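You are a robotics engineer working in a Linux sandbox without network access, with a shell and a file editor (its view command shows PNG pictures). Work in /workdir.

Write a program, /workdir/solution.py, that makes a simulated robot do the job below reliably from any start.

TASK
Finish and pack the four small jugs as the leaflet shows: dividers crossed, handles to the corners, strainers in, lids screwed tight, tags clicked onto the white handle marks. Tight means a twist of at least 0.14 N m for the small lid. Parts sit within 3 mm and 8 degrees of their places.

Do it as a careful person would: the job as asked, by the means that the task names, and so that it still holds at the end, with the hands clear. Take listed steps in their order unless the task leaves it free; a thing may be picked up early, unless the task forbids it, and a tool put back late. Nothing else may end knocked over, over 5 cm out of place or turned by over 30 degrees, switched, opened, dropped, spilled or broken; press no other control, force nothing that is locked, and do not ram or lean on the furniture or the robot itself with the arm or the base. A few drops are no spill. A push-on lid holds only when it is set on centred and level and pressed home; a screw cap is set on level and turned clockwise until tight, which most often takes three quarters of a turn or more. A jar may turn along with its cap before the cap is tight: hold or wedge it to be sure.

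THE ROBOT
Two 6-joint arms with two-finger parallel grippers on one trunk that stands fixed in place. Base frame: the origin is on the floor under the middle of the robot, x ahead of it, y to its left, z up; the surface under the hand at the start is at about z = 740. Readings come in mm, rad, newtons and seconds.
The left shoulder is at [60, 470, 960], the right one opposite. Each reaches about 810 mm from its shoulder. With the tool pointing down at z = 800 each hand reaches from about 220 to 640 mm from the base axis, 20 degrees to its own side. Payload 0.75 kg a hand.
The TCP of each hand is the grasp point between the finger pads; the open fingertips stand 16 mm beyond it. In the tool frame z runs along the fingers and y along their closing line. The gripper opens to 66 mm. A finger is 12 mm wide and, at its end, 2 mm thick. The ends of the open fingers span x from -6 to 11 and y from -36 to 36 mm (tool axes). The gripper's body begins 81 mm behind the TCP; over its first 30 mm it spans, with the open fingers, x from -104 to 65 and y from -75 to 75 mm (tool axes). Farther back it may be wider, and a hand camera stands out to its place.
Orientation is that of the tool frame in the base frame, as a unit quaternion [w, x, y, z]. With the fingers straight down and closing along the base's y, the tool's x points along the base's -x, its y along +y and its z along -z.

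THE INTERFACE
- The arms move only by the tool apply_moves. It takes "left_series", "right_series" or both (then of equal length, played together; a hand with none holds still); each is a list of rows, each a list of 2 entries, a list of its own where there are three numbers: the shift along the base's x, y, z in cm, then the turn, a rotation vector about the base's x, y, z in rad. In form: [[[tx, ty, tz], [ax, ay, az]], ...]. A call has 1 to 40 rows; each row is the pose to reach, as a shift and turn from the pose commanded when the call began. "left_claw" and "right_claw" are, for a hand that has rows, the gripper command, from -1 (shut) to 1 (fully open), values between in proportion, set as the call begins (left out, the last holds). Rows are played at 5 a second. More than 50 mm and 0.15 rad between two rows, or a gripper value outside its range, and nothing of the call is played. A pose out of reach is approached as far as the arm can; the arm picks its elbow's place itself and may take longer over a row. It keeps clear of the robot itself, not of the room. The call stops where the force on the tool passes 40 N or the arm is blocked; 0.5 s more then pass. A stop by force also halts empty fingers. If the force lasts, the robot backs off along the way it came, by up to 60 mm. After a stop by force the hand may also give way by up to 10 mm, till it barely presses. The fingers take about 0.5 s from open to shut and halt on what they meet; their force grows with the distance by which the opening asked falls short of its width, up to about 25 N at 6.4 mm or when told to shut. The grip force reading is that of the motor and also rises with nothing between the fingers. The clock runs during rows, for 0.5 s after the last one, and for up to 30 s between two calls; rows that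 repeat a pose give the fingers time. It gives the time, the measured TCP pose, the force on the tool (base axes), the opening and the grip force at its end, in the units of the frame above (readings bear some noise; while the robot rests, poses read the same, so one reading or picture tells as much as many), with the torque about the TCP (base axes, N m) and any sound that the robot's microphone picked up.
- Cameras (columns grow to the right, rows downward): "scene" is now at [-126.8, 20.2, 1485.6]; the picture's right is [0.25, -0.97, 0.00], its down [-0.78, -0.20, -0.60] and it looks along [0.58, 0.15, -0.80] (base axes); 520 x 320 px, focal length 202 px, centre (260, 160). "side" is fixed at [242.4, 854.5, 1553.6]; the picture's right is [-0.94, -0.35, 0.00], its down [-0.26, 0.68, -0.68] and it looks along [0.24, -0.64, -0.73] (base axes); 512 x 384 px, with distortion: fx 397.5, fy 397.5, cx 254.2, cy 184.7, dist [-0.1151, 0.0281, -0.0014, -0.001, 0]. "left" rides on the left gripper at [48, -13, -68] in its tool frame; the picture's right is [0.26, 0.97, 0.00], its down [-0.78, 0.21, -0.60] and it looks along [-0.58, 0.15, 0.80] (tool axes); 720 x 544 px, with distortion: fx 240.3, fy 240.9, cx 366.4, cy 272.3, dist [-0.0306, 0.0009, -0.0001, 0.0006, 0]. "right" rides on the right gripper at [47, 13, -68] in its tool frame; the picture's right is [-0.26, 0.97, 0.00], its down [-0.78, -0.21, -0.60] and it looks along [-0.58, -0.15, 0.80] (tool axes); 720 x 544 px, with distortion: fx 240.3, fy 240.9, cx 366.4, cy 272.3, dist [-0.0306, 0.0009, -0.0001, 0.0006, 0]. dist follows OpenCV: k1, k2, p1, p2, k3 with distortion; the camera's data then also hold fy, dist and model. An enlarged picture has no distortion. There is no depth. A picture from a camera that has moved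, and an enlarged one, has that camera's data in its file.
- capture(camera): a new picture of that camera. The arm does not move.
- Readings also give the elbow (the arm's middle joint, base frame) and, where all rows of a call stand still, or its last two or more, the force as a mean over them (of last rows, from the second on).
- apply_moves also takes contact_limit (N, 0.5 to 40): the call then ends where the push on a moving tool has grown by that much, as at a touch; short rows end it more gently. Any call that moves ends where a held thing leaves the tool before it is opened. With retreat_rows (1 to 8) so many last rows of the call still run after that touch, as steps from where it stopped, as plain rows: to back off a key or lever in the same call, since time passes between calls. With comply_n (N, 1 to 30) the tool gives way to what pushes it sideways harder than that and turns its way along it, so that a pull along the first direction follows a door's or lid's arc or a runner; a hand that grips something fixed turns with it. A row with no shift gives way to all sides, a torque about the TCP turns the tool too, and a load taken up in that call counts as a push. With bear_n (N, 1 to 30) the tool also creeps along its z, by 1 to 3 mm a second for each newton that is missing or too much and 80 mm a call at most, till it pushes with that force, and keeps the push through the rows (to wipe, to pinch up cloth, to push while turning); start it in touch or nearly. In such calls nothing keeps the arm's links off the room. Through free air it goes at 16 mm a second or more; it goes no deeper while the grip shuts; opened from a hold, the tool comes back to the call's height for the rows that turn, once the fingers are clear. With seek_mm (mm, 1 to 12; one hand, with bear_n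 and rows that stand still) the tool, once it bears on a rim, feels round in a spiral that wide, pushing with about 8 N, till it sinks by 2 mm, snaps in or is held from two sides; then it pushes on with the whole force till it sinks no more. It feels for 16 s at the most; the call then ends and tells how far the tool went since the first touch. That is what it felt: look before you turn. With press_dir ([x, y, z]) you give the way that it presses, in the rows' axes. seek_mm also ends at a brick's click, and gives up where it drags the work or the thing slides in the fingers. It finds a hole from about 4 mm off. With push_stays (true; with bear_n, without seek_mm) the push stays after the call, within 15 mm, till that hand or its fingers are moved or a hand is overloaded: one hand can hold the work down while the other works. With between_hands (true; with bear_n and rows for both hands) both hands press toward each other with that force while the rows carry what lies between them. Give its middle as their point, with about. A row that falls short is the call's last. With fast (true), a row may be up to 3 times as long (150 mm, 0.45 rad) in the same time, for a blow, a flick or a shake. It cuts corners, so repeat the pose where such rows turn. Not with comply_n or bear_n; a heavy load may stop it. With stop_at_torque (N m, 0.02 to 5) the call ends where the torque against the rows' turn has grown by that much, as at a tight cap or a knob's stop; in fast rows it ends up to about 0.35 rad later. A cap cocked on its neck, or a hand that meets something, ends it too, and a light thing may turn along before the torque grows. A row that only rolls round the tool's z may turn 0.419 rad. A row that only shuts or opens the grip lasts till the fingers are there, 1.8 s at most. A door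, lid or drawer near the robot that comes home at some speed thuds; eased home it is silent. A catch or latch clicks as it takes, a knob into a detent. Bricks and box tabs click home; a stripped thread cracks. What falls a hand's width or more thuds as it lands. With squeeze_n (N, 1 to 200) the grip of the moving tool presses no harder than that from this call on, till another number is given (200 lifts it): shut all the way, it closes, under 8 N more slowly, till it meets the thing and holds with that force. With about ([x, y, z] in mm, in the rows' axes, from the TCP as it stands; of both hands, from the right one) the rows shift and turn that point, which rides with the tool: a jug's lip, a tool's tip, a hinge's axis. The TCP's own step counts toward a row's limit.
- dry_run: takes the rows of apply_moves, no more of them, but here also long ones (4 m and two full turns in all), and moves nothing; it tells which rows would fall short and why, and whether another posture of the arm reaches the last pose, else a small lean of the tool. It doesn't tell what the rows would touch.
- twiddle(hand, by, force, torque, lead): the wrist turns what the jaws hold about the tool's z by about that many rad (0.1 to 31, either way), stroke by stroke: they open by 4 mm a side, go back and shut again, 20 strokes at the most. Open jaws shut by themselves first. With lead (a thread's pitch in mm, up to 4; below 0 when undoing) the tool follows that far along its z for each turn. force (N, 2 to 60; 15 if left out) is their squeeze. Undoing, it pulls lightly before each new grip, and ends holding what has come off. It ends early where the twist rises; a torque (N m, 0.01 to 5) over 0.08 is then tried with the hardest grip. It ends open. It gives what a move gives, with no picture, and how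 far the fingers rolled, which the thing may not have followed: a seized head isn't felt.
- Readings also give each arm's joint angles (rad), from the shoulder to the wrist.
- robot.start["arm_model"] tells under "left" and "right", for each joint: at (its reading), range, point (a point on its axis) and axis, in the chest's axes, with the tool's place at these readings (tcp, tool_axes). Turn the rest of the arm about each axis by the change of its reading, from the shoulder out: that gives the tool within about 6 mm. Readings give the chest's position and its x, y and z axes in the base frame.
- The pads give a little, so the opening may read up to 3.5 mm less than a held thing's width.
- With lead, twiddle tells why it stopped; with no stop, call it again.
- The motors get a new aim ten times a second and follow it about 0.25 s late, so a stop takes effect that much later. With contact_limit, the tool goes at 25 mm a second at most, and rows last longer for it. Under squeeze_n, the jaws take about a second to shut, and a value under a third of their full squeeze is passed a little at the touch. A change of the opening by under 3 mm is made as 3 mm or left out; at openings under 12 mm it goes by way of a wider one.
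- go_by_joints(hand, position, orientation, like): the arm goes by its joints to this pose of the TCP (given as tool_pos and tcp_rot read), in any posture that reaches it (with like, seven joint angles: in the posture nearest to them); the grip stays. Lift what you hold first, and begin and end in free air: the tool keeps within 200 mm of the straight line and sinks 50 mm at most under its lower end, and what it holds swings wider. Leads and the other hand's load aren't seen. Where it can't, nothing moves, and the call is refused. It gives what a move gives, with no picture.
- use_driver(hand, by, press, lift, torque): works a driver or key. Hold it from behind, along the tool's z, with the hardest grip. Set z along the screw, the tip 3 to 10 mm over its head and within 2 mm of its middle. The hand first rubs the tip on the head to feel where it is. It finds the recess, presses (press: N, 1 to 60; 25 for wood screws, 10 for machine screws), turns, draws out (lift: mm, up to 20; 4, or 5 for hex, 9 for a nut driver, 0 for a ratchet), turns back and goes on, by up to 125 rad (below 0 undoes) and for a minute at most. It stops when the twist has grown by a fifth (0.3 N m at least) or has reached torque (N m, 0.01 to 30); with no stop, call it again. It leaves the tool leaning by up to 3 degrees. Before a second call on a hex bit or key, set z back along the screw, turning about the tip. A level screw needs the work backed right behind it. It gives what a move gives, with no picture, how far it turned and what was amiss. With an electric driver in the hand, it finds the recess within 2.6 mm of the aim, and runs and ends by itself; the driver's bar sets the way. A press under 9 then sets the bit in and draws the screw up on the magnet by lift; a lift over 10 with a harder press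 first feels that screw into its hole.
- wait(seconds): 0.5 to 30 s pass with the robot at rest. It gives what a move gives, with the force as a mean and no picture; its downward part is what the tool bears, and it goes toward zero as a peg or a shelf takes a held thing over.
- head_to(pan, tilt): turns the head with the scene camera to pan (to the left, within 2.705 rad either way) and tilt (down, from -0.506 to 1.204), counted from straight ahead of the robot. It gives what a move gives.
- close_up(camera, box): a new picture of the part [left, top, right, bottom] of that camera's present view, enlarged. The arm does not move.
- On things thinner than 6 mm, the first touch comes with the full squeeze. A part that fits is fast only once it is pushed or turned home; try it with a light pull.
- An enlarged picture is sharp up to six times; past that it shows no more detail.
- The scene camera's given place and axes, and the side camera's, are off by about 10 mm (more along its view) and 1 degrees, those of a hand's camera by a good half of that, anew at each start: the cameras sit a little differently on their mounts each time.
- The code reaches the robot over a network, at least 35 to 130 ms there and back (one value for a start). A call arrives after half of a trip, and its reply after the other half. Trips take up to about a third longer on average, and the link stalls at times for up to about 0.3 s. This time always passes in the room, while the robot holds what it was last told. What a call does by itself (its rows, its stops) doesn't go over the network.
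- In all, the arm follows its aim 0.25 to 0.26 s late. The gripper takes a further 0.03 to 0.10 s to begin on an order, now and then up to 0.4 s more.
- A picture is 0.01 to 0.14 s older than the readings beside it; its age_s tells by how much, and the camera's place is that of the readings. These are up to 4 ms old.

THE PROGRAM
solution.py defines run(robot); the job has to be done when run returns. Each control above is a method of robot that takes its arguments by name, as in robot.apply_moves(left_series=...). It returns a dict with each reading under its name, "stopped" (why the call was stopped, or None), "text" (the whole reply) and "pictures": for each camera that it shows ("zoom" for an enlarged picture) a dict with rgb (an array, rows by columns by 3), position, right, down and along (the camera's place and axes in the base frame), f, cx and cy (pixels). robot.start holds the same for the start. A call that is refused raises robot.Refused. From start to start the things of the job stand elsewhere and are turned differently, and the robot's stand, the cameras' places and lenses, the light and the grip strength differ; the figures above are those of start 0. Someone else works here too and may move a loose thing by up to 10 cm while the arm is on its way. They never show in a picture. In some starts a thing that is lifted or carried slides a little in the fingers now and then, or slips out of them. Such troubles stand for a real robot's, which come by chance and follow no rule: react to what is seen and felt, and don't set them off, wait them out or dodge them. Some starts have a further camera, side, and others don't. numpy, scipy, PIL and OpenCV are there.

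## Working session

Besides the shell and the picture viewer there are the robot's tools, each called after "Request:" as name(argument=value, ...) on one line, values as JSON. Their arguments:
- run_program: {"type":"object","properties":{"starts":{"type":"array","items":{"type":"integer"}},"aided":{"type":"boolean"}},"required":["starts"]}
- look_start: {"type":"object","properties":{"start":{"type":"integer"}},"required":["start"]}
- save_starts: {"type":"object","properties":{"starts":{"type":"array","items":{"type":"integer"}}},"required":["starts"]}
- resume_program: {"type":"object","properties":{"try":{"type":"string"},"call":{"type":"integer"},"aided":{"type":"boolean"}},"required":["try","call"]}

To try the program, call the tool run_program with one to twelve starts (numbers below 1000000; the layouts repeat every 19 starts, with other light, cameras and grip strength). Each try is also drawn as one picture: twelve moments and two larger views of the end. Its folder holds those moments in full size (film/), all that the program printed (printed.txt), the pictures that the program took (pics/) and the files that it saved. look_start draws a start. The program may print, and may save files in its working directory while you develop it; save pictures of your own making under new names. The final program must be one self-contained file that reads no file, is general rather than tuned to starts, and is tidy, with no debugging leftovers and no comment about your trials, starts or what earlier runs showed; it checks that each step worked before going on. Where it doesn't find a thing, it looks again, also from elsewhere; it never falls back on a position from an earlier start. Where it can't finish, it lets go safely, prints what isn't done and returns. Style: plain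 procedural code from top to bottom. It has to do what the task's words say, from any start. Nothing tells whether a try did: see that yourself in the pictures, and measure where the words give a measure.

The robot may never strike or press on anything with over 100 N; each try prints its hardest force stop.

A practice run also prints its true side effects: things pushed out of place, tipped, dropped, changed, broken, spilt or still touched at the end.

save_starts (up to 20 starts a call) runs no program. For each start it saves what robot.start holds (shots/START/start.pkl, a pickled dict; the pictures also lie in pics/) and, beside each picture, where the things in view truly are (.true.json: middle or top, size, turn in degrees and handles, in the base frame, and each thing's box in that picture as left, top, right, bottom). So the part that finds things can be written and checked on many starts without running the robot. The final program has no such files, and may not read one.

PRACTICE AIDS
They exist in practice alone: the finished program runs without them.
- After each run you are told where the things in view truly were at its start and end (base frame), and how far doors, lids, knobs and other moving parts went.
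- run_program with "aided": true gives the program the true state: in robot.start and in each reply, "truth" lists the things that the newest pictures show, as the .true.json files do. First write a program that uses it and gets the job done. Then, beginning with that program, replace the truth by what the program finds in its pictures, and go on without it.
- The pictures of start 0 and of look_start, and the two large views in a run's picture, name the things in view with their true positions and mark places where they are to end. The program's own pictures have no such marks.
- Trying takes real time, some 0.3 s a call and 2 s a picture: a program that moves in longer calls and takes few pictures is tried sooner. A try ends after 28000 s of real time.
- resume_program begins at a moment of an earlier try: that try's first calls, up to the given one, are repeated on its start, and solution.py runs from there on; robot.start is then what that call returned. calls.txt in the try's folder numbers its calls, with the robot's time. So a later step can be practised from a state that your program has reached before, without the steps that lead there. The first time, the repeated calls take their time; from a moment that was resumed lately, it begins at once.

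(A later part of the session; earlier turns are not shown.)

```bash
cd /workdir && ls src && wc -l src/* && cat src/10_arm.py
```

```text
10_arm.py
20_camera.py
30_edges.py
40_shapes.py
45_find.py
50_calibrate.py
55_space.py
58_locate.py
60_grasp.py
65_relay.py
68_carton.py
70_dividers.py
72_jugs.py
74_strainers.py
76_lids.py
78_tags.py
90_job.py
   366 src/10_arm.py
   149 src/20_camera.py
   261 src/30_edges.py
   165 src/40_shapes.py
    68 src/45_find.py
    52 src/50_calibrate.py
   112 src/55_space.py
   175 src/58_locate.py
   199 src/60_grasp.py
    87 src/65_relay.py
   107 src/68_carton.py
    72 src/70_dividers.py
    33 src/72_jugs.py
    43 src/74_strainers.py
   121 src/76_lids.py
    88 src/78_tags.py
    80 src/90_job.py
  2178 total
"""Packs four small jugs into their display carton as the leaflet shows.

Lengths are in mm, poses are 4 x 4 matrices in the base frame, and angles are in
degrees except for joint angles, which are in rad.
"""
import itertools

import cv2
import numpy as np
from scipy.spatial import ConvexHull, cKDTree
from scipy.spatial.transform import Rotation

TABLE = 740.0
HANDS = ("left", "right")
UP = np.array([0.0, 0.0, 1.0])

# Everything that is known at present: the robot, its last reply, the arms and the things.
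world = {}


class Trouble(Exception):
    """A step did not work."""


# ---------------------------------------------------------------- poses

def shift(x=0.0, y=0.0, z=0.0):
    pose = np.eye(4)
    pose[:3, 3] = x, y, z
    return pose


def turn(axis, degrees):
    """A turn about the axis "x", "y" or "z"."""
    i, j = {"x": (1, 2), "y": (2, 0), "z": (0, 1)}[axis]
    c, s = np.cos(np.radians(degrees)), np.sin(np.radians(degrees))
    pose = np.eye(4)
    pose[i, i], pose[i, j], pose[j, i], pose[j, j] = c, -s, s, c
    return pose


def twist(six):
    """The pose of a shift (mm) and a rotation vector (degrees)."""
    pose = shift(*six[:3])
    pose[:3, :3] = cv2.Rodrigues(np.radians(np.asarray(six[3:], float)))[0]
    return pose


def untwist(pose):
    return np.r_[pose[:3, 3], np.degrees(Rotation.from_matrix(pose[:3, :3]).as_rotvec())]


def inverse(pose):
    back = np.eye(4)
    back[:3, :3] = pose[:3, :3].T
    back[:3, 3] = -pose[:3, :3].T @ pose[:3, 3]
    return back


def carry(pose, points):
    return np.asarray(points, float) @ pose[:3, :3].T + pose[:3, 3]


def nudged(pose, six):
    """The pose shifted and turned about its own origin, along the base's axes."""
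    out = pose.copy()
    out[:3, :3] = twist(six)[:3, :3] @ pose[:3, :3]
    out[:3, 3] += six[:3]
    return out


def between(start, end):
    """The nudge that takes one pose to another."""
    angle = Rotation.from_matrix(end[:3, :3] @ start[:3, :3].T).as_rotvec()
    return np.r_[end[:3, 3] - start[:3, 3], np.degrees(angle)]


def standing(x, y, z, yaw):
    return shift(x, y, z) @ turn("z", yaw)


def yaw_of(pose):
    return np.degrees(np.arctan2(pose[1, 0], pose[0, 0]))


def tilt_of(pose):
    return np.degrees(np.arccos(min(1.0, abs(pose[2, 2]))))


def wrapped(degrees, period=360.0):
    return (degrees + period / 2) % period - period / 2


def unit(vectors):
    return vectors / np.sqrt(np.einsum("...i,...i", vectors, vectors) + 1e-18)[..., None]


def pointing(point, yaw, lean=0.0, toward=0.0):
    """A tool pose: fingers down, turned by yaw, then leaning toward a compass heading."""
    return (shift(*point) @ turn("z", toward) @ turn("y", -lean) @ turn("z", yaw - toward)
            @ turn("y", 180))


# ---------------------------------------------------------------- kinematics

UPPER_ARM = np.array([59.6, 0.0, 300.0])
FOREARM, HAND_LENGTH = 300.0, 199.7
JOINT_SIGNS = {"left": np.array([-1, 1, 1, -1, 1, -1]), "right": np.ones(6)}
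CAMERA_SEAT = {"left": (47.55, -12.55, -67.5), "right": (47.55, 12.55, -67.5)}
JOINT_LOW = np.radians([-170, -100, 27, -100, 12, -170])
JOINT_HIGH = np.radians([170, 67, 170, 100, 122, 170])


def chain(hand, joints):
    """A point on each joint's axis, the axes, and the tool's pose."""
    links = (None, None, UPPER_ARM, (0, 0, FOREARM), None, None)
    frame = shift(*world[hand]["shoulder"])
    points, axes = [], []
    for axis, link, angle in zip("zyyzyz", links, np.degrees(joints)):
        if link is not None:
            frame = frame @ shift(*link)
        frame = frame @ turn(axis, angle)
        points.append(frame[:3, 3])
        axes.append(frame[:3, "xyz".index(axis)])
    return np.array(points), np.array(axes), frame @ shift(z=HAND_LENGTH)


def jacobian(hand, joints, point):
    """Shift of a point that rides on the tool, and the tool's turn (rad), for each joint."""
    points, axes, _ = chain(hand, joints)
    return np.r_[np.cross(axes, point - points).T, axes.T]


def joints_for(hand, pose):
    """The joint angles of a tool pose; out of reach, the arm is stretched toward it."""
    wrist = pose[:3, 3] - HAND_LENGTH * pose[:3, 2] - world[hand]["shoulder"]
    upper, crank = np.linalg.norm(UPPER_ARM), np.arctan2(UPPER_ARM[0], UPPER_ARM[2])
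    cosine = (wrist @ wrist - upper ** 2 - FOREARM ** 2) / (2 * upper * FOREARM)
    bend = np.arccos(np.clip(cosine, -1, 1))
    heading = np.arctan2(wrist[1], wrist[0])
    lift = (np.arctan2(np.hypot(*wrist[:2]), wrist[2])
            - np.arctan2(FOREARM * np.sin(bend), upper + FOREARM * np.cos(bend)))
    rest = (turn("z", np.degrees(heading)) @ turn("y", np.degrees(lift + bend))).T @ pose
    return np.array([heading, lift - crank, bend + crank, np.arctan2(rest[1, 2], rest[0, 2]),
                     np.arccos(np.clip(rest[2, 2], -1, 1)), np.arctan2(rest[2, 1], -rest[2, 0])])


def leeway(hand, pose):
    """How far (degrees) the tightest joint is from its limit; below zero, out of reach."""
    joints = joints_for(hand, pose)
    return np.degrees(min((joints - JOINT_LOW).min(), (JOINT_HIGH - joints).min()))


def bearing(hand, point):
    away = np.asarray(point[:2]) - world[hand]["shoulder"][:2]
    return np.degrees(np.arctan2(away[1], away[0]))


def read_pose(hand):
    reply = world["reply"]
    pose = shift(*reply[hand + "_tool_pos"])
    pose[:3, :3] = Rotation.from_quat(np.roll(reply[hand + "_tcp_rot"], -1)).as_matrix()
    return pose


def read_joints(hand):
    """The joint readings, blended with the finer reading of the tool's place."""
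    joints = np.array(world["reply"][hand + "_joint angles"])[[0, 1, 3, 4, 5, 6]] * JOINT_SIGNS[hand]
    pose = chain(hand, joints)[2]
    miss = between(pose, read_pose(hand))
    weight = np.array([4, 4, 4, 800, 800, 800])
    slope = jacobian(hand, joints, pose[:3, 3]) * weight[:, None]
    pull = slope.T @ (np.r_[miss[:3], np.radians(miss[3:])] * weight)
    return joints + np.linalg.solve(slope.T @ slope + 1e6 * np.eye(6), pull)


def joints_now(hand):
    return read_joints(hand) + world[hand]["zero"]


def tool(hand):
    """Where the tool truly is."""
    return chain(hand, joints_now(hand))[2]


def gap(hand):
    return world["reply"][hand + "_finger_gap"]


def force(hand):
    return np.array(world["reply"][hand + "_ft_force"])


def set_up(robot):
    world.clear()
    world.update(robot=robot, reply=robot.start, things=[], snapped=False)
    for hand in HANDS:
        shoulder = np.add(robot.start["arm_model"][hand]["point"][1], robot.start["chest position"])
        arm = world[hand] = {"shoulder": np.round(shoulder), "zero": np.zeros(6), "bias": np.zeros(6),
                             "way": np.zeros(6), "held": None, "aim": read_pose(hand)}
        camera = given_pose(robot.start["pictures"][hand])
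        arm["mount"] = inverse(tool(hand)) @ camera
        arm["mount"][:3, 3] = CAMERA_SEAT[hand]
        arm["given mount"], arm["lens"] = arm["mount"], lens_of(robot.start["pictures"][hand])
        arm["given offset"] = shift(*(carry(tool(hand), CAMERA_SEAT[hand]) - camera[:3, 3]))


# ---------------------------------------------------------------- motion

def friction(hand, joints):
    """The middle and half width (rad) of the band in which each joint rests off its command."""
    points, axes, pose = chain(hand, joints)
    out = np.cross(axes[1], UP)
    masses = 0.83 * points[2] + 0.57 * points[3] + 0.6 * carry(pose, (-15, 0, -90))
    load = 9.81e-3 * (masses - 2.0 * points[1]) @ out
    middle = np.radians([0, 0.18 * load, 0.3, 0, 0.1, 0]) + world[hand]["bias"]
    return middle, np.radians([0.09, 0.05 + 0.11 * abs(load), 0.35, 0.1, 0.1, 0.05])


def command(hand, joints, way):
    """The commanded pose that brings the joints to these angles; way: where in its band each one is."""
    middle, half = friction(hand, joints)
    return chain(hand, joints - world[hand]["zero"] - middle + half * way)[2]


def learn(hand, moved):
    """Sets the friction bands to what the readings show; moved: each joint's last move."""
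    arm = world[hand]
    middle, half = friction(hand, joints_now(hand))
    lag = read_joints(hand) - joints_for(hand, arm["aim"])
    arm["way"] = np.where(np.abs(moved) > np.radians(0.12), np.sign(moved), np.clip((middle - lag) / half, -1, 1))
    arm["bias"] += lag - middle + half * arm["way"]


def play(hand, aims, **options):
    """Sends commanded poses to the robot as rows."""
    arm = world[hand]
    rows = []
    for aim in aims:
        step = between(arm["aim"], aim)
        rows.append([list(step[:3] / 10), list(np.radians(step[3:]))])
    if "claw" in options:
        options[hand + "_claw"] = options.pop("claw")
    world["reply"] = world["robot"].apply_moves(**{hand + "_series": rows}, **options)
    arm["aim"] = aims[-1]
    world["snapped"] = world["snapped"] or "snap" in world["reply"]["text"]
    if arm["held"]:
        relocate(arm["held"], tool(hand) @ arm["held"]["grasp"])
    trace("play", hand, len(rows), options)  # DBG
    if world["reply"]["stopped"]:
        arm["aim"] = read_pose(hand)
        arm["way"], arm["bias"] = np.zeros(6), np.zeros(6)
    return world["reply"]["stopped"]


def drive(hand, aims, **options):
    """Plays commanded poses in calls of allowed rows; gives the reason if it was stopped."""
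    last, rows = world[hand]["aim"], []
    for aim in aims:
        step = between(last, aim)
        count = int(max(np.linalg.norm(step[:3]) / 48, np.linalg.norm(step[3:]) / 8.3)) + 1
        rows += [nudged(last, step * k / count) for k in range(1, count + 1)]
        last = aim
    for _ in range(len(rows)):
        far = [np.linalg.norm(between(world[hand]["aim"], row)[3:]) > 160 for row in rows[:40]]
        count = far.index(True) if any(far) else len(far)
        stopped = play(hand, rows[:count], **options)
        rows = rows[count:]
        if stopped or not rows:
            return stopped


def follow(hand, poses, **options):
    """Takes the tool through free air along poses, with commands that make up for weight and friction."""
    last, way, aims = joints_now(hand), world[hand]["way"], []
    run = np.zeros(6)
    for pose in poses:
        joints = joints_for(hand, pose)
        if joints[2] < np.radians(18):
            raise Trouble("a place is out of the %s hand's reach" % hand)
        run = np.where((joints - last) * run >= 0, run, 0) + joints - last
        way = np.clip(way + (joints - last) / np.radians(0.25), -1, 1)
        aims.append(command(hand, joints, way))
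        last = joints
    stopped = drive(hand, aims + aims[-1:], **options)
    if stopped:
        raise Trouble("the %s arm was stopped: %s" % (hand, stopped))
    learn(hand, run * (np.abs(run) > np.radians(0.7)))


def line(start, end, step=25.0):
    """Tool poses along the straight way between two poses."""
    way = between(start, end)
    count = int(max(np.linalg.norm(way[:3]) / step, np.linalg.norm(way[3:]) / min(7, step / 2))) + 1
    return [nudged(start, way * k / count) for k in range(1, count + 1)]


def arc(hand, start, end):
    """Tool poses between two poses: the wrist goes straight, and the tool turns about the vertical."""
    joints = np.degrees(joints_for(hand, end) - joints_for(hand, start))
    whole = end[:3, :3] @ start[:3, :3].T
    yaw = np.degrees(np.arctan2(whole[1, 0] - whole[0, 1], whole[0, 0] + whole[1, 1]))
    yaw = joints[0] - joints[5] + wrapped(yaw - joints[0] + joints[5])
    lean = between(start, turn("z", -yaw) @ end)[3:]
    first, last = (carry(pose, (0, 0, -HAND_LENGTH)) for pose in (start, end))
    count = int(max(np.linalg.norm(last - first) / 30, (abs(yaw) + np.linalg.norm(lean)) / 7)) + 1
    poses = []
    for share in np.linspace(0, 1, count + 1)[1:]:
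        pose = turn("z", share * yaw) @ nudged(start, np.r_[0, 0, 0, share * lean])
        pose[:3, 3] = first + share * (last - first) + HAND_LENGTH * pose[:3, 2]
        poses.append(pose)
    return poses


def go(hand, pose, step=25.0, **options):
    follow(hand, line(tool(hand), pose, step), **options)


def servo(hand, pose, point=(0, 0, 0), level=5.0):
    """One fine step toward a pose.

    The wrist stands in for small reversals of the shoulder and elbow, if the level is then off by no more than so many mm.
    """
    arm, joints = world[hand], joints_now(hand)
    change = exact = joints_for(hand, pose) - joints
    slope = jacobian(hand, joints, carry(pose, point)) * np.array([1, 1, 0.25, 50, 50, 50])[:, None]
    free, wanted = np.ones(6, bool), slope @ change
    for _ in range(2):
        free &= ~((change * arm["way"] < 0) & (np.abs(change) < np.radians([0, 0.7, 0.9, 0, 0, 0])))
        change = np.zeros(6)
        change[free] = np.linalg.lstsq(slope[:, free], wanted, rcond=None)[0]
    if abs(slope[2] @ (change - exact)) > 0.25 * level:
        change = exact
    change *= np.abs(change) > np.radians(0.02)
    way = np.where(change * arm["way"] < 0.4 * np.abs(change), 0.4 * np.sign(change), arm["way"])
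    aim = command(hand, joints + change, way)
    stopped = drive(hand, line(arm["aim"], aim, 8) + [aim])
    if stopped:
        raise Trouble("the %s arm was stopped: %s" % (hand, stopped))
    if np.linalg.norm(force(hand)) > 32:
        arm["way"], arm["bias"] = np.zeros(6), np.zeros(6)
        drive(hand, [command(hand, joints_now(hand), arm["way"])])
        raise Trouble("the %s hand presses on something" % hand)
    learn(hand, joints_now(hand) - joints)
    miss = between(tool(hand) @ shift(*point), pose @ shift(*point))  # DBG
    trace("servo", "miss", miss, "asked", np.degrees(change), "got", np.degrees(joints_now(hand) - joints), "way", arm["way"])  # DBG


def settle(hand, pose, within=0.7, point=(0, 0, 0), tries=8, level=4.0):
    """Corrects the arm till a point of the tool is within so many mm, sideways and in level, of where the pose has it."""
    for _ in range(tries):
        now = tool(hand) @ shift(*point)
        miss = between(now, pose @ shift(*point))
        if np.hypot(*miss[:2]) < within and abs(miss[2]) < level and np.linalg.norm(miss[3:]) < 1.5:
            return True
        if force(hand)[2] > 12:
            break
        share = 0.7 if np.hypot(*miss[:2]) < 2.5 else 0.9
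        servo(hand, nudged(now, share * miss) @ shift(*-np.array(point)), point, 0.9 * level)
    return False


def grip(hand, opening, **options):
    """Sets the fingers to an opening (mm) while the arm holds still."""
    play(hand, [world[hand]["aim"]] * 4, claw=np.clip(opening / 33 - 1, -1, 1), **options)
    return gap(hand)
```

```bash
cd /workdir && cat src/55_space.py src/58_locate.py
```

```text
# ---------------------------------------------------------------- room to move

DOTS = {kind: dotted(solids, 4) for kind, solids in SOLIDS.items()}
LOAD_DOTS = {kind: dotted(solids, 8) for kind, solids in SOLIDS.items()}
FINGER_DOTS, BODY_DOTS = dotted(FINGER[1], 5), dotted(BODY, 12)
ROOMY = 30.0


def things(*kinds):
    return [thing for thing in world["things"] if thing["kind"] in kinds]


def rests_on(thing, support):
    return thing is not None and (thing is support or rests_on(thing["on"], support))


def other_hand(hand):
    return HANDS[1 - HANDS.index(hand)]


def hand_dots(hand, pose, opening):
    """Balls (x, y, z, radius) that make up a hand and its forearm."""
    finger = FINGER_DOTS + (0, opening / 2, 0)
    elbow, wrist = chain(hand, joints_for(hand, pose))[0][2:4]
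    parts = ((carry(pose, np.r_[finger, finger * (1, -1, 1)]), 0), (carry(pose, BODY_DOTS), 3),
             (np.linspace(elbow, wrist, 12), 40))
    return np.concatenate([np.c_[dots, np.full(len(dots), radius)] for dots, radius in parts])


def obstacles(hand, *skipped):
    """What a hand has to keep clear of: the things that it doesn't hold, and the other hand."""
    dots = [carry(thing["pose"], DOTS[thing["kind"]]) for thing in world["things"]
            if not rests_on(thing, world[hand]["held"]) and not any(thing is one for one in skipped)]
    other = other_hand(hand)
    dots.append(hand_dots(other, tool(other), gap(other))[:, :3])
    return cKDTree(np.concatenate(dots), balanced_tree=False, compact_nodes=False)


def clearance(tree, balls):
    near = tree.query(balls[:, :3], distance_upper_bound=ROOMY + 40)[0]
    return min(ROOMY, (np.minimum(near, balls[:, 2] - TABLE) - balls[:, 3]).min())


def room(hand, pose, opening, tree):
    """The clearance of a hand at a pose, along with what it holds."""
    balls, held = hand_dots(hand, pose, opening), world[hand]["held"]
    if held:
        dots = carry(pose @ held["grasp"], LOAD_DOTS[held["kind"]])
        balls = np.r_[balls, np.c_[dots, np.zeros(len(dots))]]
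    return clearance(tree, balls)


def within_reach(hand, pose, inward=0.0):
    """A pose, drawn toward the shoulder as far as is needed to reach it."""
    back = -radial(bearing(hand, carry(pose, (0, 0, -HAND_LENGTH))))[0]
    for distance in np.arange(inward, inward + 200, 4):
        if leeway(hand, shift(*distance * back) @ pose) > 0:
            break
    return shift(*distance * back) @ pose


def clear_above(hand, pose):
    """A pose, raised till the hand and its load have room there."""
    tree = obstacles(hand)
    for rise in range(0, 240, 15):
        raised = within_reach(hand, shift(z=rise) @ pose)
        if room(hand, raised, gap(hand), tree) >= 20:
            break
    return raised


def route(hand, goal, opening):
    """Tool poses that lead to a goal up, across and down, with 20 mm of room or else as much as there is."""
    start, tree = tool(hand), obstacles(hand)
    ends = [(pose[:3, 3], room(hand, pose, opening, tree)) for pose in (start, goal)]
    lowest, best, most = min(start[2, 3], goal[2, 3]), None, 3.0
    for inward, rise in itertools.product((0, 100), (0, 30, 60, 100, 140, 180, 220, 260, 300)):
        up, over = (within_reach(hand, shift(z=max(0, lowest + rise - pose[2, 3])) @ pose, inward) for pose in (start, goal))
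        poses = line(start, up, 10 if world[hand]["held"] else 25) + arc(hand, up, over) + [over] + line(over, goal, 20)
        joints = np.degrees([joints_for(hand, pose) for pose in poses])
        if np.abs(np.diff(joints, axis=0)).max() > 40 or min(leeway(hand, pose) for pose in poses) < -3:
            continue
        least = 20.0
        for pose in poses[::-1]:
            free = room(hand, pose, opening, tree)
            if free < min(at_end - 2 + 0.25 * np.linalg.norm(pose[:3, 3] - place) for place, at_end in ends):
                least = min(least, free)
            if least <= most:
                break
        if least > most:
            best, most = poses, least + 1
        if most > 20:
            break
    if best is None:
        raise Trouble("the %s hand finds no free way" % hand)
    trace("route", hand, len(best), float(most), [float(free) for _, free in ends])  # DBG
    return best


def travel(hand, goal, opening=None):
    """Takes the tool to a pose round whatever is in the way, setting the fingers' opening as it goes."""
    if opening is None:
        follow(hand, route(hand, goal, gap(hand)))
    else:
        follow(hand, route(hand, goal, max(opening, gap(hand))), claw=opening / 33 - 1)


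def rest(hand):
    if np.linalg.norm(between(tool(hand), REST[hand])[:3]) > 30:
        travel(hand, REST[hand])


# ---------------------------------------------------------------- keeping track of the things

ROUND = np.arange(0, 360, 10)
# For each kind: how many there are, the turns that are searched, and the least score of a find.
STOCK = {"carton": (1, np.arange(-45, 45, 1), 0.3), "divider": (1, np.arange(-180, 0, 1), 0.3),
         "cross divider": (1, np.arange(-180, 0, 1), 0.3), "jug": (4, ROUND, 0.28), "lid": (4, ROUND, 0.25),
         "strainer": (4, (0,), 0.4), "rail": (1, np.arange(-110, -70, 1), 0.3), "tag": (4, (-90,), 0.22)}
# The ways in which a thing may have slid in the fingers: along the tool's x and z, and swung about its y.
SLIDES = ((0, 0, 0), (0, 6, 0), (0, 12, 0), (0, -6, 0), (7, 0, 0), (-7, 0, 0), (0, 0, 8), (0, 0, -8), (0, 0, 16), (0, 0, -16),
          (0, 0, 24), (0, 0, -24))
WORKTOP = np.array([(260, -400), (780, 740)])
LOOKOUTS = {"left": ((420, 560, 1060, 20, 5, 20), (560, 560, 1060, 0, 12, 0), (480, 330, 1080, -30, 10, -30),
                     (380, 120, 1020, -50, 15, -50)),
            "right": ((380, -280, 960, 10, 0, 0), (400, -60, 960, 50, 8, 50), (560, -240, 980, 20, 12, 20),
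                      (560, -110, 980, 40, 20, 40))}


def relocate(thing, pose):
    """Gives a thing a new pose; what rests on it goes along."""
    change = pose @ inverse(thing["pose"])
    for other in world["things"]:
        if rests_on(other, thing):
            other["pose"] = twist(untwist(change @ other["pose"]))


def unclaimed(found, kind, least, but=None):
    """Those of the candidates that reach a score, and are not where another thing of the sort is known to be."""
    sort = ("divider", "cross divider") if "divider" in kind else (kind,)
    taken = [thing["pose"][:2, 3] for thing in things(*sort) if thing is not but]
    return [pose for pose, score in found
            if score > least and all(np.linalg.norm(pose[:2, 3] - place) > 25 for place in taken)]


def refine(views, thing):
    """Fits a standing thing to the views that show it best."""
    def shown(view):
        return len(drawn(view, thing, thing["pose"])) / np.linalg.norm(view["pose"][:3, 3] - thing["pose"][:3, 3])

    views = sorted(views, key=shown)[-5:]
    pose = nudged(thing["pose"], fit(views, thing, (3, 3, 3, 0.1, 0.1, 3), 4)[0])
    thing["pose"] = standing(*pose[:3, 3], yaw_of(pose))


def take_stock(views):
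    """Finds all things of the job; where some are missing, it looks again from elsewhere."""
    for attempt in range(3):
        for kind, (count, yaws, least) in STOCK.items():
            area = WORKTOP
            if kind == "tag":
                area = [rail["pose"][:2, 3] + ((-20, -140), (20, 140)) for rail in things("rail")]
                area = area[0] if area else None
            if len(things(kind)) < count and area is not None:
                found = candidates(views, kind, TABLE + TOPS[kind][1], *area, yaws)
                trace("found", kind, *["(%d %d %d: %.2f)" % (p[0, 3], p[1, 3], yaw_of(p), s) for p, s in found[:count + 2]])  # DBG
                for pose in unclaimed(found, kind, least)[:count - len(things(kind))]:
                    thing = {"kind": kind, "pose": pose, "on": None}
                    world["things"].append(thing)
                    refine(views, thing)
        missing = [kind for kind in STOCK if len(things(kind)) < STOCK[kind][0]]
        if not missing:
            return
        views = []
        for hand in HANDS:
            for place in LOOKOUTS[hand]:
                lookout = within_reach(hand, pointing(place[:3], *place[3:]), 50 * attempt)
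                follow(hand, arc(hand, tool(hand), lookout))
                views.append(look(hand))
            follow(hand, arc(hand, tool(hand), REST[hand]))
    raise Trouble("not found: " + ", ".join(missing))


def bounds(thing, pose, margin):
    dots = LOAD_DOTS[thing["kind"]]
    return carry(pose, list(itertools.product(*zip(dots.min(0) - margin, dots.max(0) + margin))))


def holder(thing):
    return next((hand for hand in HANDS if world[hand]["held"] is thing), None)


def put(view, thing, pose):
    """Notes where a view shows a thing."""
    hand = holder(thing)
    if hand:
        thing["grasp"] = inverse(view["tools"][hand]) @ pose
    relocate(thing, pose)


def match(view, thing, reach, yaws):
    """Moves a thing to where a view shows it within reach (mm); gives the share of its outline found, or 0."""
    before, held = pose_in(view, thing), holder(thing)
    pose, best = before, 0.0
    level = {"tag": 2.5, "lid": 1.6, "strainer": 1.6, "rail": 0.05}.get(thing["kind"], 0.8)
    spread = (2, 2, 2, 3, 3, 3) if held else (3, 3, level, 0.15, 0.15, 3)
    searches = [(1.0, 0, (), 0), (0.92, reach, yaws, 0)]
    searches += [(0.6, reach, yaws, rise) for rise in (-4, 4) if thing["kind"] != "rail"]
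    searches += [(0.84, 2, ROUND, 0)] * (thing["kind"] in ("jug", "lid") and not held)
    for enough, area, turns, rise in searches:
        if best > enough:
            continue
        put(view, thing, pose if turns is ROUND else shift(z=rise) @ before)
        if area:
            put(view, thing, nudged(thing["pose"], search([view], thing, area, turns, 1.5 if area > 4 else 1.0)[0]))
        nudge, _, found = fit([view], thing, spread, 2.5)
        if found > max(best + 0.03, 0.45):
            pose, best = nudged(thing["pose"], nudge), found
    trace("match", thing["kind"], pose[:3, 3], float(yaw_of(pose)), float(tilt_of(pose)), "by", between(before, pose), "found", float(best), float(found))  # DBG
    put(view, thing, pose if held else standing(*pose[:3, 3], yaw_of(pose)))
    return best


def spot(hand, thing, reach=8.0):
    """Takes a close look at a standing thing; tells whether it is near where it was thought to be."""
    yaws = {"jug": range(-16, 17, 4), "lid": range(-12, 13, 6), "strainer": (0,), "tag": (0,)}
    view = look(hand, bounds(thing, thing["pose"], reach))
    return match(view, thing, reach, yaws.get(thing["kind"], (-1.5, -0.7, 0, 0.7, 1.5)))


def find_again(hand, thing):
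    """Searches for a thing that has been moved, first from here and then from other places."""
    kind, place = thing["kind"], thing["pose"][:3, 3].copy()
    z = TABLE + TOPS[kind][1]
    for k in range(6):
        if k:
            heading = bearing(hand, place) + (0, 0, 40, -40, 0, 60)[k]
            above = (place[0], place[1], max(z + TOPS[kind][0] + 130 + 15 * k, 960))
            travel(hand, clear_above(hand, pointing(above, heading, 10, heading)))
        view = look(hand)
        found = candidates([view], kind, z, place[:2] - 130 - 25 * k, place[:2] + 130 + 25 * k, STOCK[kind][1])
        trace("found", kind, *["(%d %d %d: %.2f)" % (p[0, 3], p[1, 3], yaw_of(p), s) for p, s in found[:5]])  # DBG
        before = thing["pose"]
        for pose in unclaimed(found, kind, 0.6 * STOCK[kind][2], thing)[:2]:
            relocate(thing, pose)
            if spot(hand, thing) > 0.55:
                return
            relocate(thing, before)
    raise Trouble("a %s is not to be found" % kind)


def in_place(hand, thing, within=3.0):
    """Looks for a thing; tells whether it was within so many mm of where it was thought to be."""
    before = thing["pose"]
    if not spot(hand, thing):
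        if holder(thing):
            raise Trouble("the %s is not in the hand" % thing["kind"])
        if thing["on"] is None:
            find_again(hand, thing)
        elif in_place(hand, thing["on"]) and not spot(hand, thing, 16):
            raise Trouble("a %s is not where it was put" % thing["kind"])
    change = between(before, thing["pose"])
    return np.linalg.norm(change[:2]) < within and abs(change[5]) < 2.5 * within


def check_hold(hand):
    """Measures how the held thing sits in the fingers; tells whether it shows there."""
    thing = world[hand]["held"]
    view = look(hand, bounds(thing, tool(hand) @ thing["grasp"], 8))
    pads, before = shift(PAD, 0, TIP - 4), thing["grasp"]
    best, most = pose_in(view, thing), 0.4
    for x, z, swing in SLIDES:
        thing["grasp"] = shift(x, 0, z) @ pads @ turn("y", swing) @ inverse(pads) @ before
        for _ in range(2):
            pose = pose_in(view, thing)
            nudge, _, found = fit([view], thing, (2, 2, 2, 3, 3, 3), 3.5)
            put(view, thing, nudged(pose, nudge))
        if found > most:
            best, most = thing["pose"], found + 0.08
        if most > 0.75:
            break
    put(view, thing, best)
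    found = most - 0.08  # DBG
    trace("hold", thing["kind"], "pose", thing["pose"][:3, 3], float(yaw_of(thing["pose"])), "tilt", float(tilt_of(thing["pose"])), "found", float(found))  # DBG
    return most > 0.4
```

```bash
cd /workdir && cat src/60_grasp.py src/65_relay.py src/68_carton.py
```

```text
# ---------------------------------------------------------------- choosing grasps

# For each kind, its width between the fingers and the opening with which they come.
WIDTHS = {"carton": (4, 24), "divider": (3, 22), "cross divider": (3, 22), "jug": (59, 66), "lid": (59, 66),
          "strainer": (42.4, 56), "tag": (21, 34)}
HOVER = 55.0
GENTLE = 14.0                   # N; a harder grip squashes a tag's clip
GIVE = np.radians([0.3, 0.25, 0.3, 1.3, 0.3, 0])        # of each joint, for a load of 1 N m


def pinch(point, yaw, lean, depth, x):
    """The tool's pose that has a point between the pads, so far behind the tips and at the tool's x."""
    return pointing(point, yaw, lean, yaw) @ shift(-x, 0, depth - TIP)


def grasps(kind):
    """The tool's poses for holding a kind, in its frame, each with a cost."""
    leans = (0, 8, -8, 16, -16, 24, 32)
    if "divider" in kind:
        flap = 1 if kind == "divider" else -1
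        spots = [((x * end, 0, CARD_HEIGHT - 8), 0, x / 30) for x in (28, 50, 75, 98) for end in (1, -1)]
        spots += [((end * (CARD_LENGTH - CARD_HALF), end * flap * 17, CARD_HEIGHT - 8), 90, 4) for end in (1, -1)]
        depth = 12
    elif kind == "carton":
        middle, leans, depth = (INNER + OUTER) / 2, (0, 12, -12), 12
        spots = [((-middle, y, WALL_TOP - 8), 90, 0) for y in range(-90, 91, 30)]
        spots += [((x, middle, WALL_TOP - 8), 0, 0) for x in range(-90, 91, 30)]
    elif kind == "jug":
        spots, depth = [((0, 0, RIM - 18), yaw, abs(yaw) / 20) for yaw in (0, 15, -15, 30, -30)], 12
    elif kind == "lid":
        spots, depth = [((0, 0, CAP_LOW + 7.5), yaw, abs(yaw) / 40) for yaw in (0, 25, -25, 50, -50)], 3.5
    elif kind == "strainer":
        spots, depth = [((0, 0, STRAINER_TOP - 1), yaw, 0) for yaw in range(0, 180, 30)], 5
    else:
        spots, depth = [((0, 0, -5), 0, 0)], 4
    return [(pinch(point, yaw + flip, lean, depth, 0 if kind == "lid" and not lean else PAD), cost + abs(lean) / 10)
            for point, yaw, cost in spots for flip in (0, 180) for lean in leans]


def reach_cost(hand, pose, rise):
    """How awkward a pose is for the arm, also when raised; infinite where it is out of reach."""
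    spare = min(leeway(hand, pose), leeway(hand, shift(z=rise) @ pose))
    return np.inf if spare < 0 else max(0, 16 - spare) / 6


def room_cost(hand, pose, opening, tree):
    free = min(clearance(tree, hand_dots(hand, shift(z=z) @ pose, opening)) for z in (0, 25))
    return np.inf if free < 3.5 else max(0, 14 - free) / 3


def best_grasp(hand, thing, start, goals, rise, extra=lambda grasp: 0):
    """The cheapest way for a hand to take a thing from a pose to one of the goals: cost, grasp and goal.

    rise: from how high above it the goal is approached; extra: a grasp's further cost.
    The cost is infinite where there is no way.
    """
    width, opening = WIDTHS[thing["kind"]]
    tree = obstacles(hand, thing, *[lid for lid in things("lid") if lid["on"] is thing])
    options, best = [], (np.inf, None, None)
    for grasp, cost in grasps(thing["kind"]):
        cost += reach_cost(hand, start @ grasp, 35) + extra(grasp)
        if cost < np.inf:
            ends = sorted((reach_cost(hand, goal @ grasp, rise), k) for k, goal in enumerate(goals))
            options.append((cost, grasp, ends))
    for cost, grasp, ends in sorted(options, key=lambda option: option[0] + option[2][0][0]):
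        if cost + ends[0][0] >= best[0]:
            break
        cost += room_cost(hand, start @ grasp, opening, tree)
        for end, k in ends:
            if cost + end < best[0]:
                total = cost + end + room_cost(hand, goals[k] @ grasp, min(opening, width + 8), tree)
                best = min(best, (total, grasp, goals[k]), key=lambda option: option[0])
    return best


# ---------------------------------------------------------------- picking up and setting down

def above(hand, pose, height):
    return within_reach(hand, shift(z=height) @ pose)


def bear(hand, pose, push, point=(0, 0, 0)):
    """Aims the tool at a pose, and strains its soft joints so that a point of it pushes with about that force (N)."""
    joints = joints_for(hand, pose)
    strain = GIVE * (jacobian(hand, joints, carry(pose, point))[:3].T @ push) / 1000
    world[hand]["way"] = np.zeros(6)
    aim = command(hand, joints + strain, np.zeros(6))
    return drive(hand, line(world[hand]["aim"], aim, 8) + [aim])


def held_up(hand):
    """Whether the tool stays where it is under a light push downward."""
    start, joints = tool(hand)[2, 3], joints_now(hand)
    for _ in range(3):
        if force(hand)[2] > 8:
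            break
        play(hand, [shift(z=-3) @ world[hand]["aim"]] * 2)
        if start - tool(hand)[2, 3] > 1.5:
            learn(hand, joints_now(hand) - joints)
            return False
    return True


def lower(hand, pose, point=(0, 0, 0), step=10.0, beyond=0.0):
    """Goes down to a pose, or so many mm beyond, in corrected steps; gives the height that is left.

    Where it is held up, the arm eases off and stays.
    """
    arm = world[hand]
    for _ in range(30):
        height, bands = tool(hand)[2, 3] - pose[2, 3], (arm["bias"].copy(), arm["way"].copy())
        if height + beyond < 1.5:
            break
        down = min(step, height + beyond, max(4.0, height - 1) if beyond else step)
        down = height + beyond if height + beyond - down < 3 else down
        servo(hand, shift(z=height - down) @ pose, point, max(2.0, 0.4 * down))
        lagging = height - (tool(hand)[2, 3] - pose[2, 3]) < 0.3 * down and down > 3
        if force(hand)[2] > 15 or (lagging and held_up(hand)):
            height = tool(hand)[2, 3] - pose[2, 3]
            arm["bias"], arm["way"] = bands
            drive(hand, [command(hand, joints_now(hand), arm["way"])])
            return height
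        if down < 3:
            break
    return tool(hand)[2, 3] - pose[2, 3]


def fits_grip(hand, thing):
    """Whether the fingers' opening is that of a hold on the thing."""
    return gap(hand) > 0.7 and abs(gap(hand) - WIDTHS[thing["kind"]][0] + 1.5) < 3.5


def shut_on(hand, thing, grasp):
    """Shuts the fingers; tells whether they hold the thing."""
    grip(hand, 0, squeeze_n=GENTLE if thing["kind"] == "tag" else 200)
    if not fits_grip(hand, thing):
        return False
    if holder(thing):
        world[holder(thing)]["held"] = None
    world[hand]["held"] = thing
    held = inverse(tool(hand)) @ thing["pose"]
    thing["grasp"] = shift(y=-carry(held @ grasp, (PAD, 0, TIP))[1]) @ held
    return True


def close_on(hand, thing, grasp):
    """Brings the fingers round a thing and shuts them; False if it was elsewhere or is not held."""
    opening = WIDTHS[thing["kind"]][1]
    sunk = TOPS[thing["kind"]][0] - carry(grasp, (PAD, 0, TIP))[2]
    travel(hand, above(hand, thing["pose"] @ grasp, sunk + HOVER), opening)
    if not in_place(hand, thing, 9):
        return False
    go(hand, above(hand, thing["pose"] @ grasp, sunk + 20), 15)
    if not in_place(hand, thing, 4):
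        return False
    for _ in range(3):
        servo(hand, shift(z=sunk + 10) @ thing["pose"] @ grasp)
        settle(hand, shift(z=sunk + 7) @ thing["pose"] @ grasp, 1.3)
        left = lower(hand, thing["pose"] @ grasp)
        trace("AT", thing["kind"], between(thing["pose"] @ grasp, tool(hand)))  # DBG
        if left > -(3 if thing["kind"] in ("lid", "tag") else 6):
            break
        go(hand, above(hand, thing["pose"] @ grasp, sunk + 25), 8)
    if left < 4 and shut_on(hand, thing, grasp):
        return True
    grip(hand, opening)
    go(hand, above(hand, tool(hand), sunk + HOVER), 15)
    return False


def let_go(hand, opening, rise):
    """Opens the fingers and draws them straight up."""
    thing, world[hand]["held"] = world[hand]["held"], None
    if thing:
        relocate(thing, standing(*thing["pose"][:3, 3], yaw_of(thing["pose"])))
    if grip(hand, opening) < opening - 3:
        go(hand, shift(z=6) @ tool(hand))
        grip(hand, opening)
    go(hand, above(hand, tool(hand), rise), 8)


def holding(hand, pose):
    """The tool's pose that has the held thing at a pose."""
    return pose @ inverse(world[hand]["held"]["grasp"])


def pick(hand, thing, plan):
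    """Takes a thing up with the grasp that the plan gives, and gives the plan's goal."""
    for _ in range(6):
        cost, grasp, goal = plan()
        if cost == np.inf:
            break
        trace("PICK", hand, thing["kind"], float(cost), grasp[:3, 3], "lean", float(tilt_of(grasp)), "yaw", float(yaw_of(grasp)))  # DBG
        if close_on(hand, thing, grasp):
            thing["from"] = thing["pose"] if thing["pose"][2, 3] < TABLE + TOPS[thing["kind"]][1] + 12 else thing["from"]
            return goal
    raise Trouble("the %s hand could not take a %s" % (hand, thing["kind"]))


# ---------------------------------------------------------------- bringing small parts to the left hand

HANDY = 6.0                     # the highest cost of a grasp that the left hand takes without help
TAG_RISE = 68.0                 # from so high above its place, a tag's disc passes over the rail or a handle


def stages(thing):
    """Free places that both arms reach."""
    if thing["kind"] == "tag":
        rail = things("rail")[0]["pose"]
        poses = [rail @ standing(x, 0, CLIP, yaw) for x in range(-88, -31, 14) for yaw in (0, 180)]
    else:
        poses = [standing(x, y, thing["pose"][2, 3], 0) for x in range(305, 420, 20) for y in range(-60, 41, 20)]
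    others = cKDTree(np.concatenate([carry(other["pose"], DOTS[other["kind"]]) for other in world["things"]
                                     if other is not thing and other["kind"] != "rail"]))
    free = [pose for pose in poses if others.query(carry(pose, LOAD_DOTS[thing["kind"]]))[0].min() > 14]
    return sorted(free, key=lambda pose: pose[0, 3] + 2 * abs(pose[1, 3] + 25))[:12]


def hover(hand, pose_of, support=None):
    """Carries the held thing to a pose that hangs on its hold and on its support, and looks at both there."""
    for _ in range(4):
        travel(hand, within_reach(hand, holding(hand, pose_of())))
        if not check_hold(hand):
            raise Trouble("the %s is not in the hand" % world[hand]["held"]["kind"])
        if support is None or in_place(hand, support):
            return


def set_down(hand, pose):
    """Sets the held thing down at a pose: a tag on the rail, anything else on the table."""
    thing = world[hand]["held"]
    if thing["kind"] == "tag":
        rail = things("rail")[0]
        local = inverse(rail["pose"]) @ pose
        local[2, 3], rail["pose"][2, 3] = CLIP, thing["from"][2, 3] - CLIP
        hang(hand, thing, rail, local)
        pose = rail["pose"] @ local
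    else:
        hover(hand, lambda: shift(z=35) @ pose)
        foot = thing["grasp"][:3, 3]
        settle(hand, holding(hand, shift(z=28) @ pose), 3.0, foot)
        lower(hand, holding(hand, pose), foot)
    relocate(thing, shift(z=pose[2, 3] - thing["pose"][2, 3]) @ thing["pose"])
    let_go(hand, WIDTHS[thing["kind"]][1], 50)


def relay_plan(thing, stage):
    yaws, rise = ((0,), TAG_RISE + 20) if thing["kind"] == "tag" else (range(0, 360, 45), 35)
    return best_grasp("right", thing, thing["pose"], [stage @ turn("z", yaw) for yaw in yaws], rise)


def bring_near(thing, stage):
    """The right hand sets a thing down where the left one can take it."""
    stage = pick("right", thing, lambda: relay_plan(thing, stage))
    go("right", above("right", tool("right"), 35), 10)
    set_down("right", stage)
    in_place("right", thing)
    rest("right")


def fetch(kind, goals, rise, extra=lambda grasp: 0):
    """The left hand takes the handiest loose thing of a kind for one of the goals; gives the thing and that goal."""
    def plan(thing, start):
        return best_grasp("left", thing, start, goals(), rise, extra)

    thing = world["left"]["held"]
    if thing:
        return thing, min(goals(), key=lambda goal: reach_cost("left", holding("left", goal), rise))
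    loose = sorted((one for one in things(kind) if one["on"] is None), key=lambda one: -one["pose"][1, 3])
    cost, thing = min(((plan(one, one["pose"])[0], one) for one in loose), key=lambda option: option[0])
    trace("PLAN", kind, thing["pose"][:3, 3], float(cost))  # DBG
    if cost > HANDY:
        relays = [(plan(one, stage)[0] + 0.3 * k, one, stage) for k, one in enumerate(loose) for stage in stages(one)]
        for relayed, one, stage in sorted(relays, key=lambda option: option[0]):
            if relayed + 2 >= cost:
                break
            rest("left")
            if relay_plan(one, stage)[0] < np.inf:
                thing = one
                bring_near(thing, stage)
                break
    goal = pick("left", thing, lambda: plan(thing, thing["pose"]))
    go("left", above("left", tool("left"), 35), 10)
    return thing, goal


# ---------------------------------------------------------------- the carton

# The cells in the order of filling, farthest from the left arm first, as places in the carton.
CELLS = [standing(CELL * x, CELL * y, FLOOR, np.degrees(np.arctan2(-y, -x))) for x, y in ((1, -1), (1, 1), (-1, -1), (-1, 1))]
FARTHEST = 562.0                # from the left shoulder to a jug whose lid the upright tool reaches


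def the_carton():
    return things("carton")[0]


def overreach(pose):
    """By how much a cell of the carton at this pose is too far away."""
    return max(np.linalg.norm((pose @ cell)[:2, 3] - world["left"]["shoulder"][:2]) for cell in CELLS) - FARTHEST


def pulls(carton):
    """Short, free shifts of the carton toward the left arm, the best first."""
    others = cKDTree(np.concatenate([carry(thing["pose"], DOTS[thing["kind"]]) for thing in world["things"]
                                     if not rests_on(thing, carton)]))
    walls = carry(carton["pose"], LOAD_DOTS["carton"])

    def cost(way):
        over, length = overreach(shift(*way) @ carton["pose"]), np.linalg.norm(way)
        return length + 5 * max(0, over + 10) + 100 * (over > 0) + 60 * (length > 45)

    ways = sorted((length * way for length in range(14, 170, 6) for way in radial(range(90, 200, 10))), key=cost)
    return [way for way in ways[:120] if min(others.query(walls + share * way)[0].min() for share in (0.5, 1)) > 14]


def draw_carton_near():
    """Slides the carton toward the left arm by its wall, if a cell is out of that arm's reach."""
    carton = the_carton()

    def plan():
        for way in pulls(carton)[:12:3]:
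            def off_centre(grasp):
                return abs(np.cross(unit(way), (carton["pose"] @ grasp)[:3, 3] - carton["pose"][:3, 3])[2]) / 15

            best = best_grasp("left", carton, carton["pose"], [shift(*way) @ carton["pose"]], 50, off_centre)
            if best[0] < np.inf:
                return best
        return np.inf, None, None

    for _ in range(2):
        if world["left"]["held"] or overreach(carton["pose"]) < 0 or plan()[0] == np.inf:
            return
        goal, height = pick("left", carton, plan), carton["pose"][2, 3]
        go("left", holding("left", goal), 6)
        relocate(carton, shift(z=height - carton["pose"][2, 3]) @ carton["pose"])
        let_go("left", 20, 90)
        in_place("left", carton)
        trace("PULLED", between(goal, carton["pose"]), float(overreach(carton["pose"])))  # DBG


def place_of(thing):
    """Where a jug or a divider is to stand."""
    return the_carton()["pose"] @ thing["cell"]


def plan_in_carton(thing):
    return best_grasp("left", thing, thing["pose"], [place_of(thing)], WALL_TOP + 8 if thing["on"] is None else 12)


def release_in_carton(thing):
    relocate(thing, shift(z=place_of(thing)[2, 3] - thing["pose"][2, 3]) @ thing["pose"])
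    thing["on"] = the_carton()
    let_go("left", WIDTHS[thing["kind"]][1], 85)


def stand(thing):
    """Lets the held jug or divider down on its place from just above it."""
    foot = thing["grasp"][:3, 3]
    servo("left", holding("left", place_of(thing) @ shift(1, 0, 10)), foot)
    settle("left", holding("left", place_of(thing) @ shift(z=5)), 0.8, foot, 10, 3.5)
    trace("LEFT", between(place_of(thing), thing["pose"]))  # DBG
    release_in_carton(thing)


def off_place(thing):
    """Looks from above at a jug or a divider in the carton; gives how far it is off, 8 degrees counting as 3 mm."""
    away = (tool("left") - thing["pose"])[:3, 3]
    if np.hypot(*away[:2]) > 70 or away[2] < TOPS[thing["kind"]][0] + 45:
        cost, grasp, _ = plan_in_carton(thing)
        if cost == np.inf:
            raise Trouble("a %s in the carton is out of reach" % thing["kind"])
        travel("left", above("left", thing["pose"] @ grasp, 85), WIDTHS[thing["kind"]][1])
    in_place("left", the_carton())
    in_place("left", thing)
    off = inverse(place_of(thing)) @ thing["pose"]
    trace("OFF", thing["kind"], off[:3, 3], float(yaw_of(off)))  # DBG
    return max(np.hypot(*off[:2, 3]), np.hypot(*(off @ shift(-20))[:2, 3] + (20, 0)), abs(yaw_of(off)) * 3 / 8)


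def centre(thing, within):
    """Measures how a jug or a divider stands in the carton, and sets it right where it is off."""
    for attempt in range(5):
        if not holder(thing):
            if off_place(thing) < within + (2.8 - within) * attempt / 4:
                return
            pick("left", thing, lambda: plan_in_carton(thing))
            go("left", above("left", tool("left"), 12), 4)
        check_hold("left")
        stand(thing)
    raise Trouble("a %s does not stay on its place" % thing["kind"])
```

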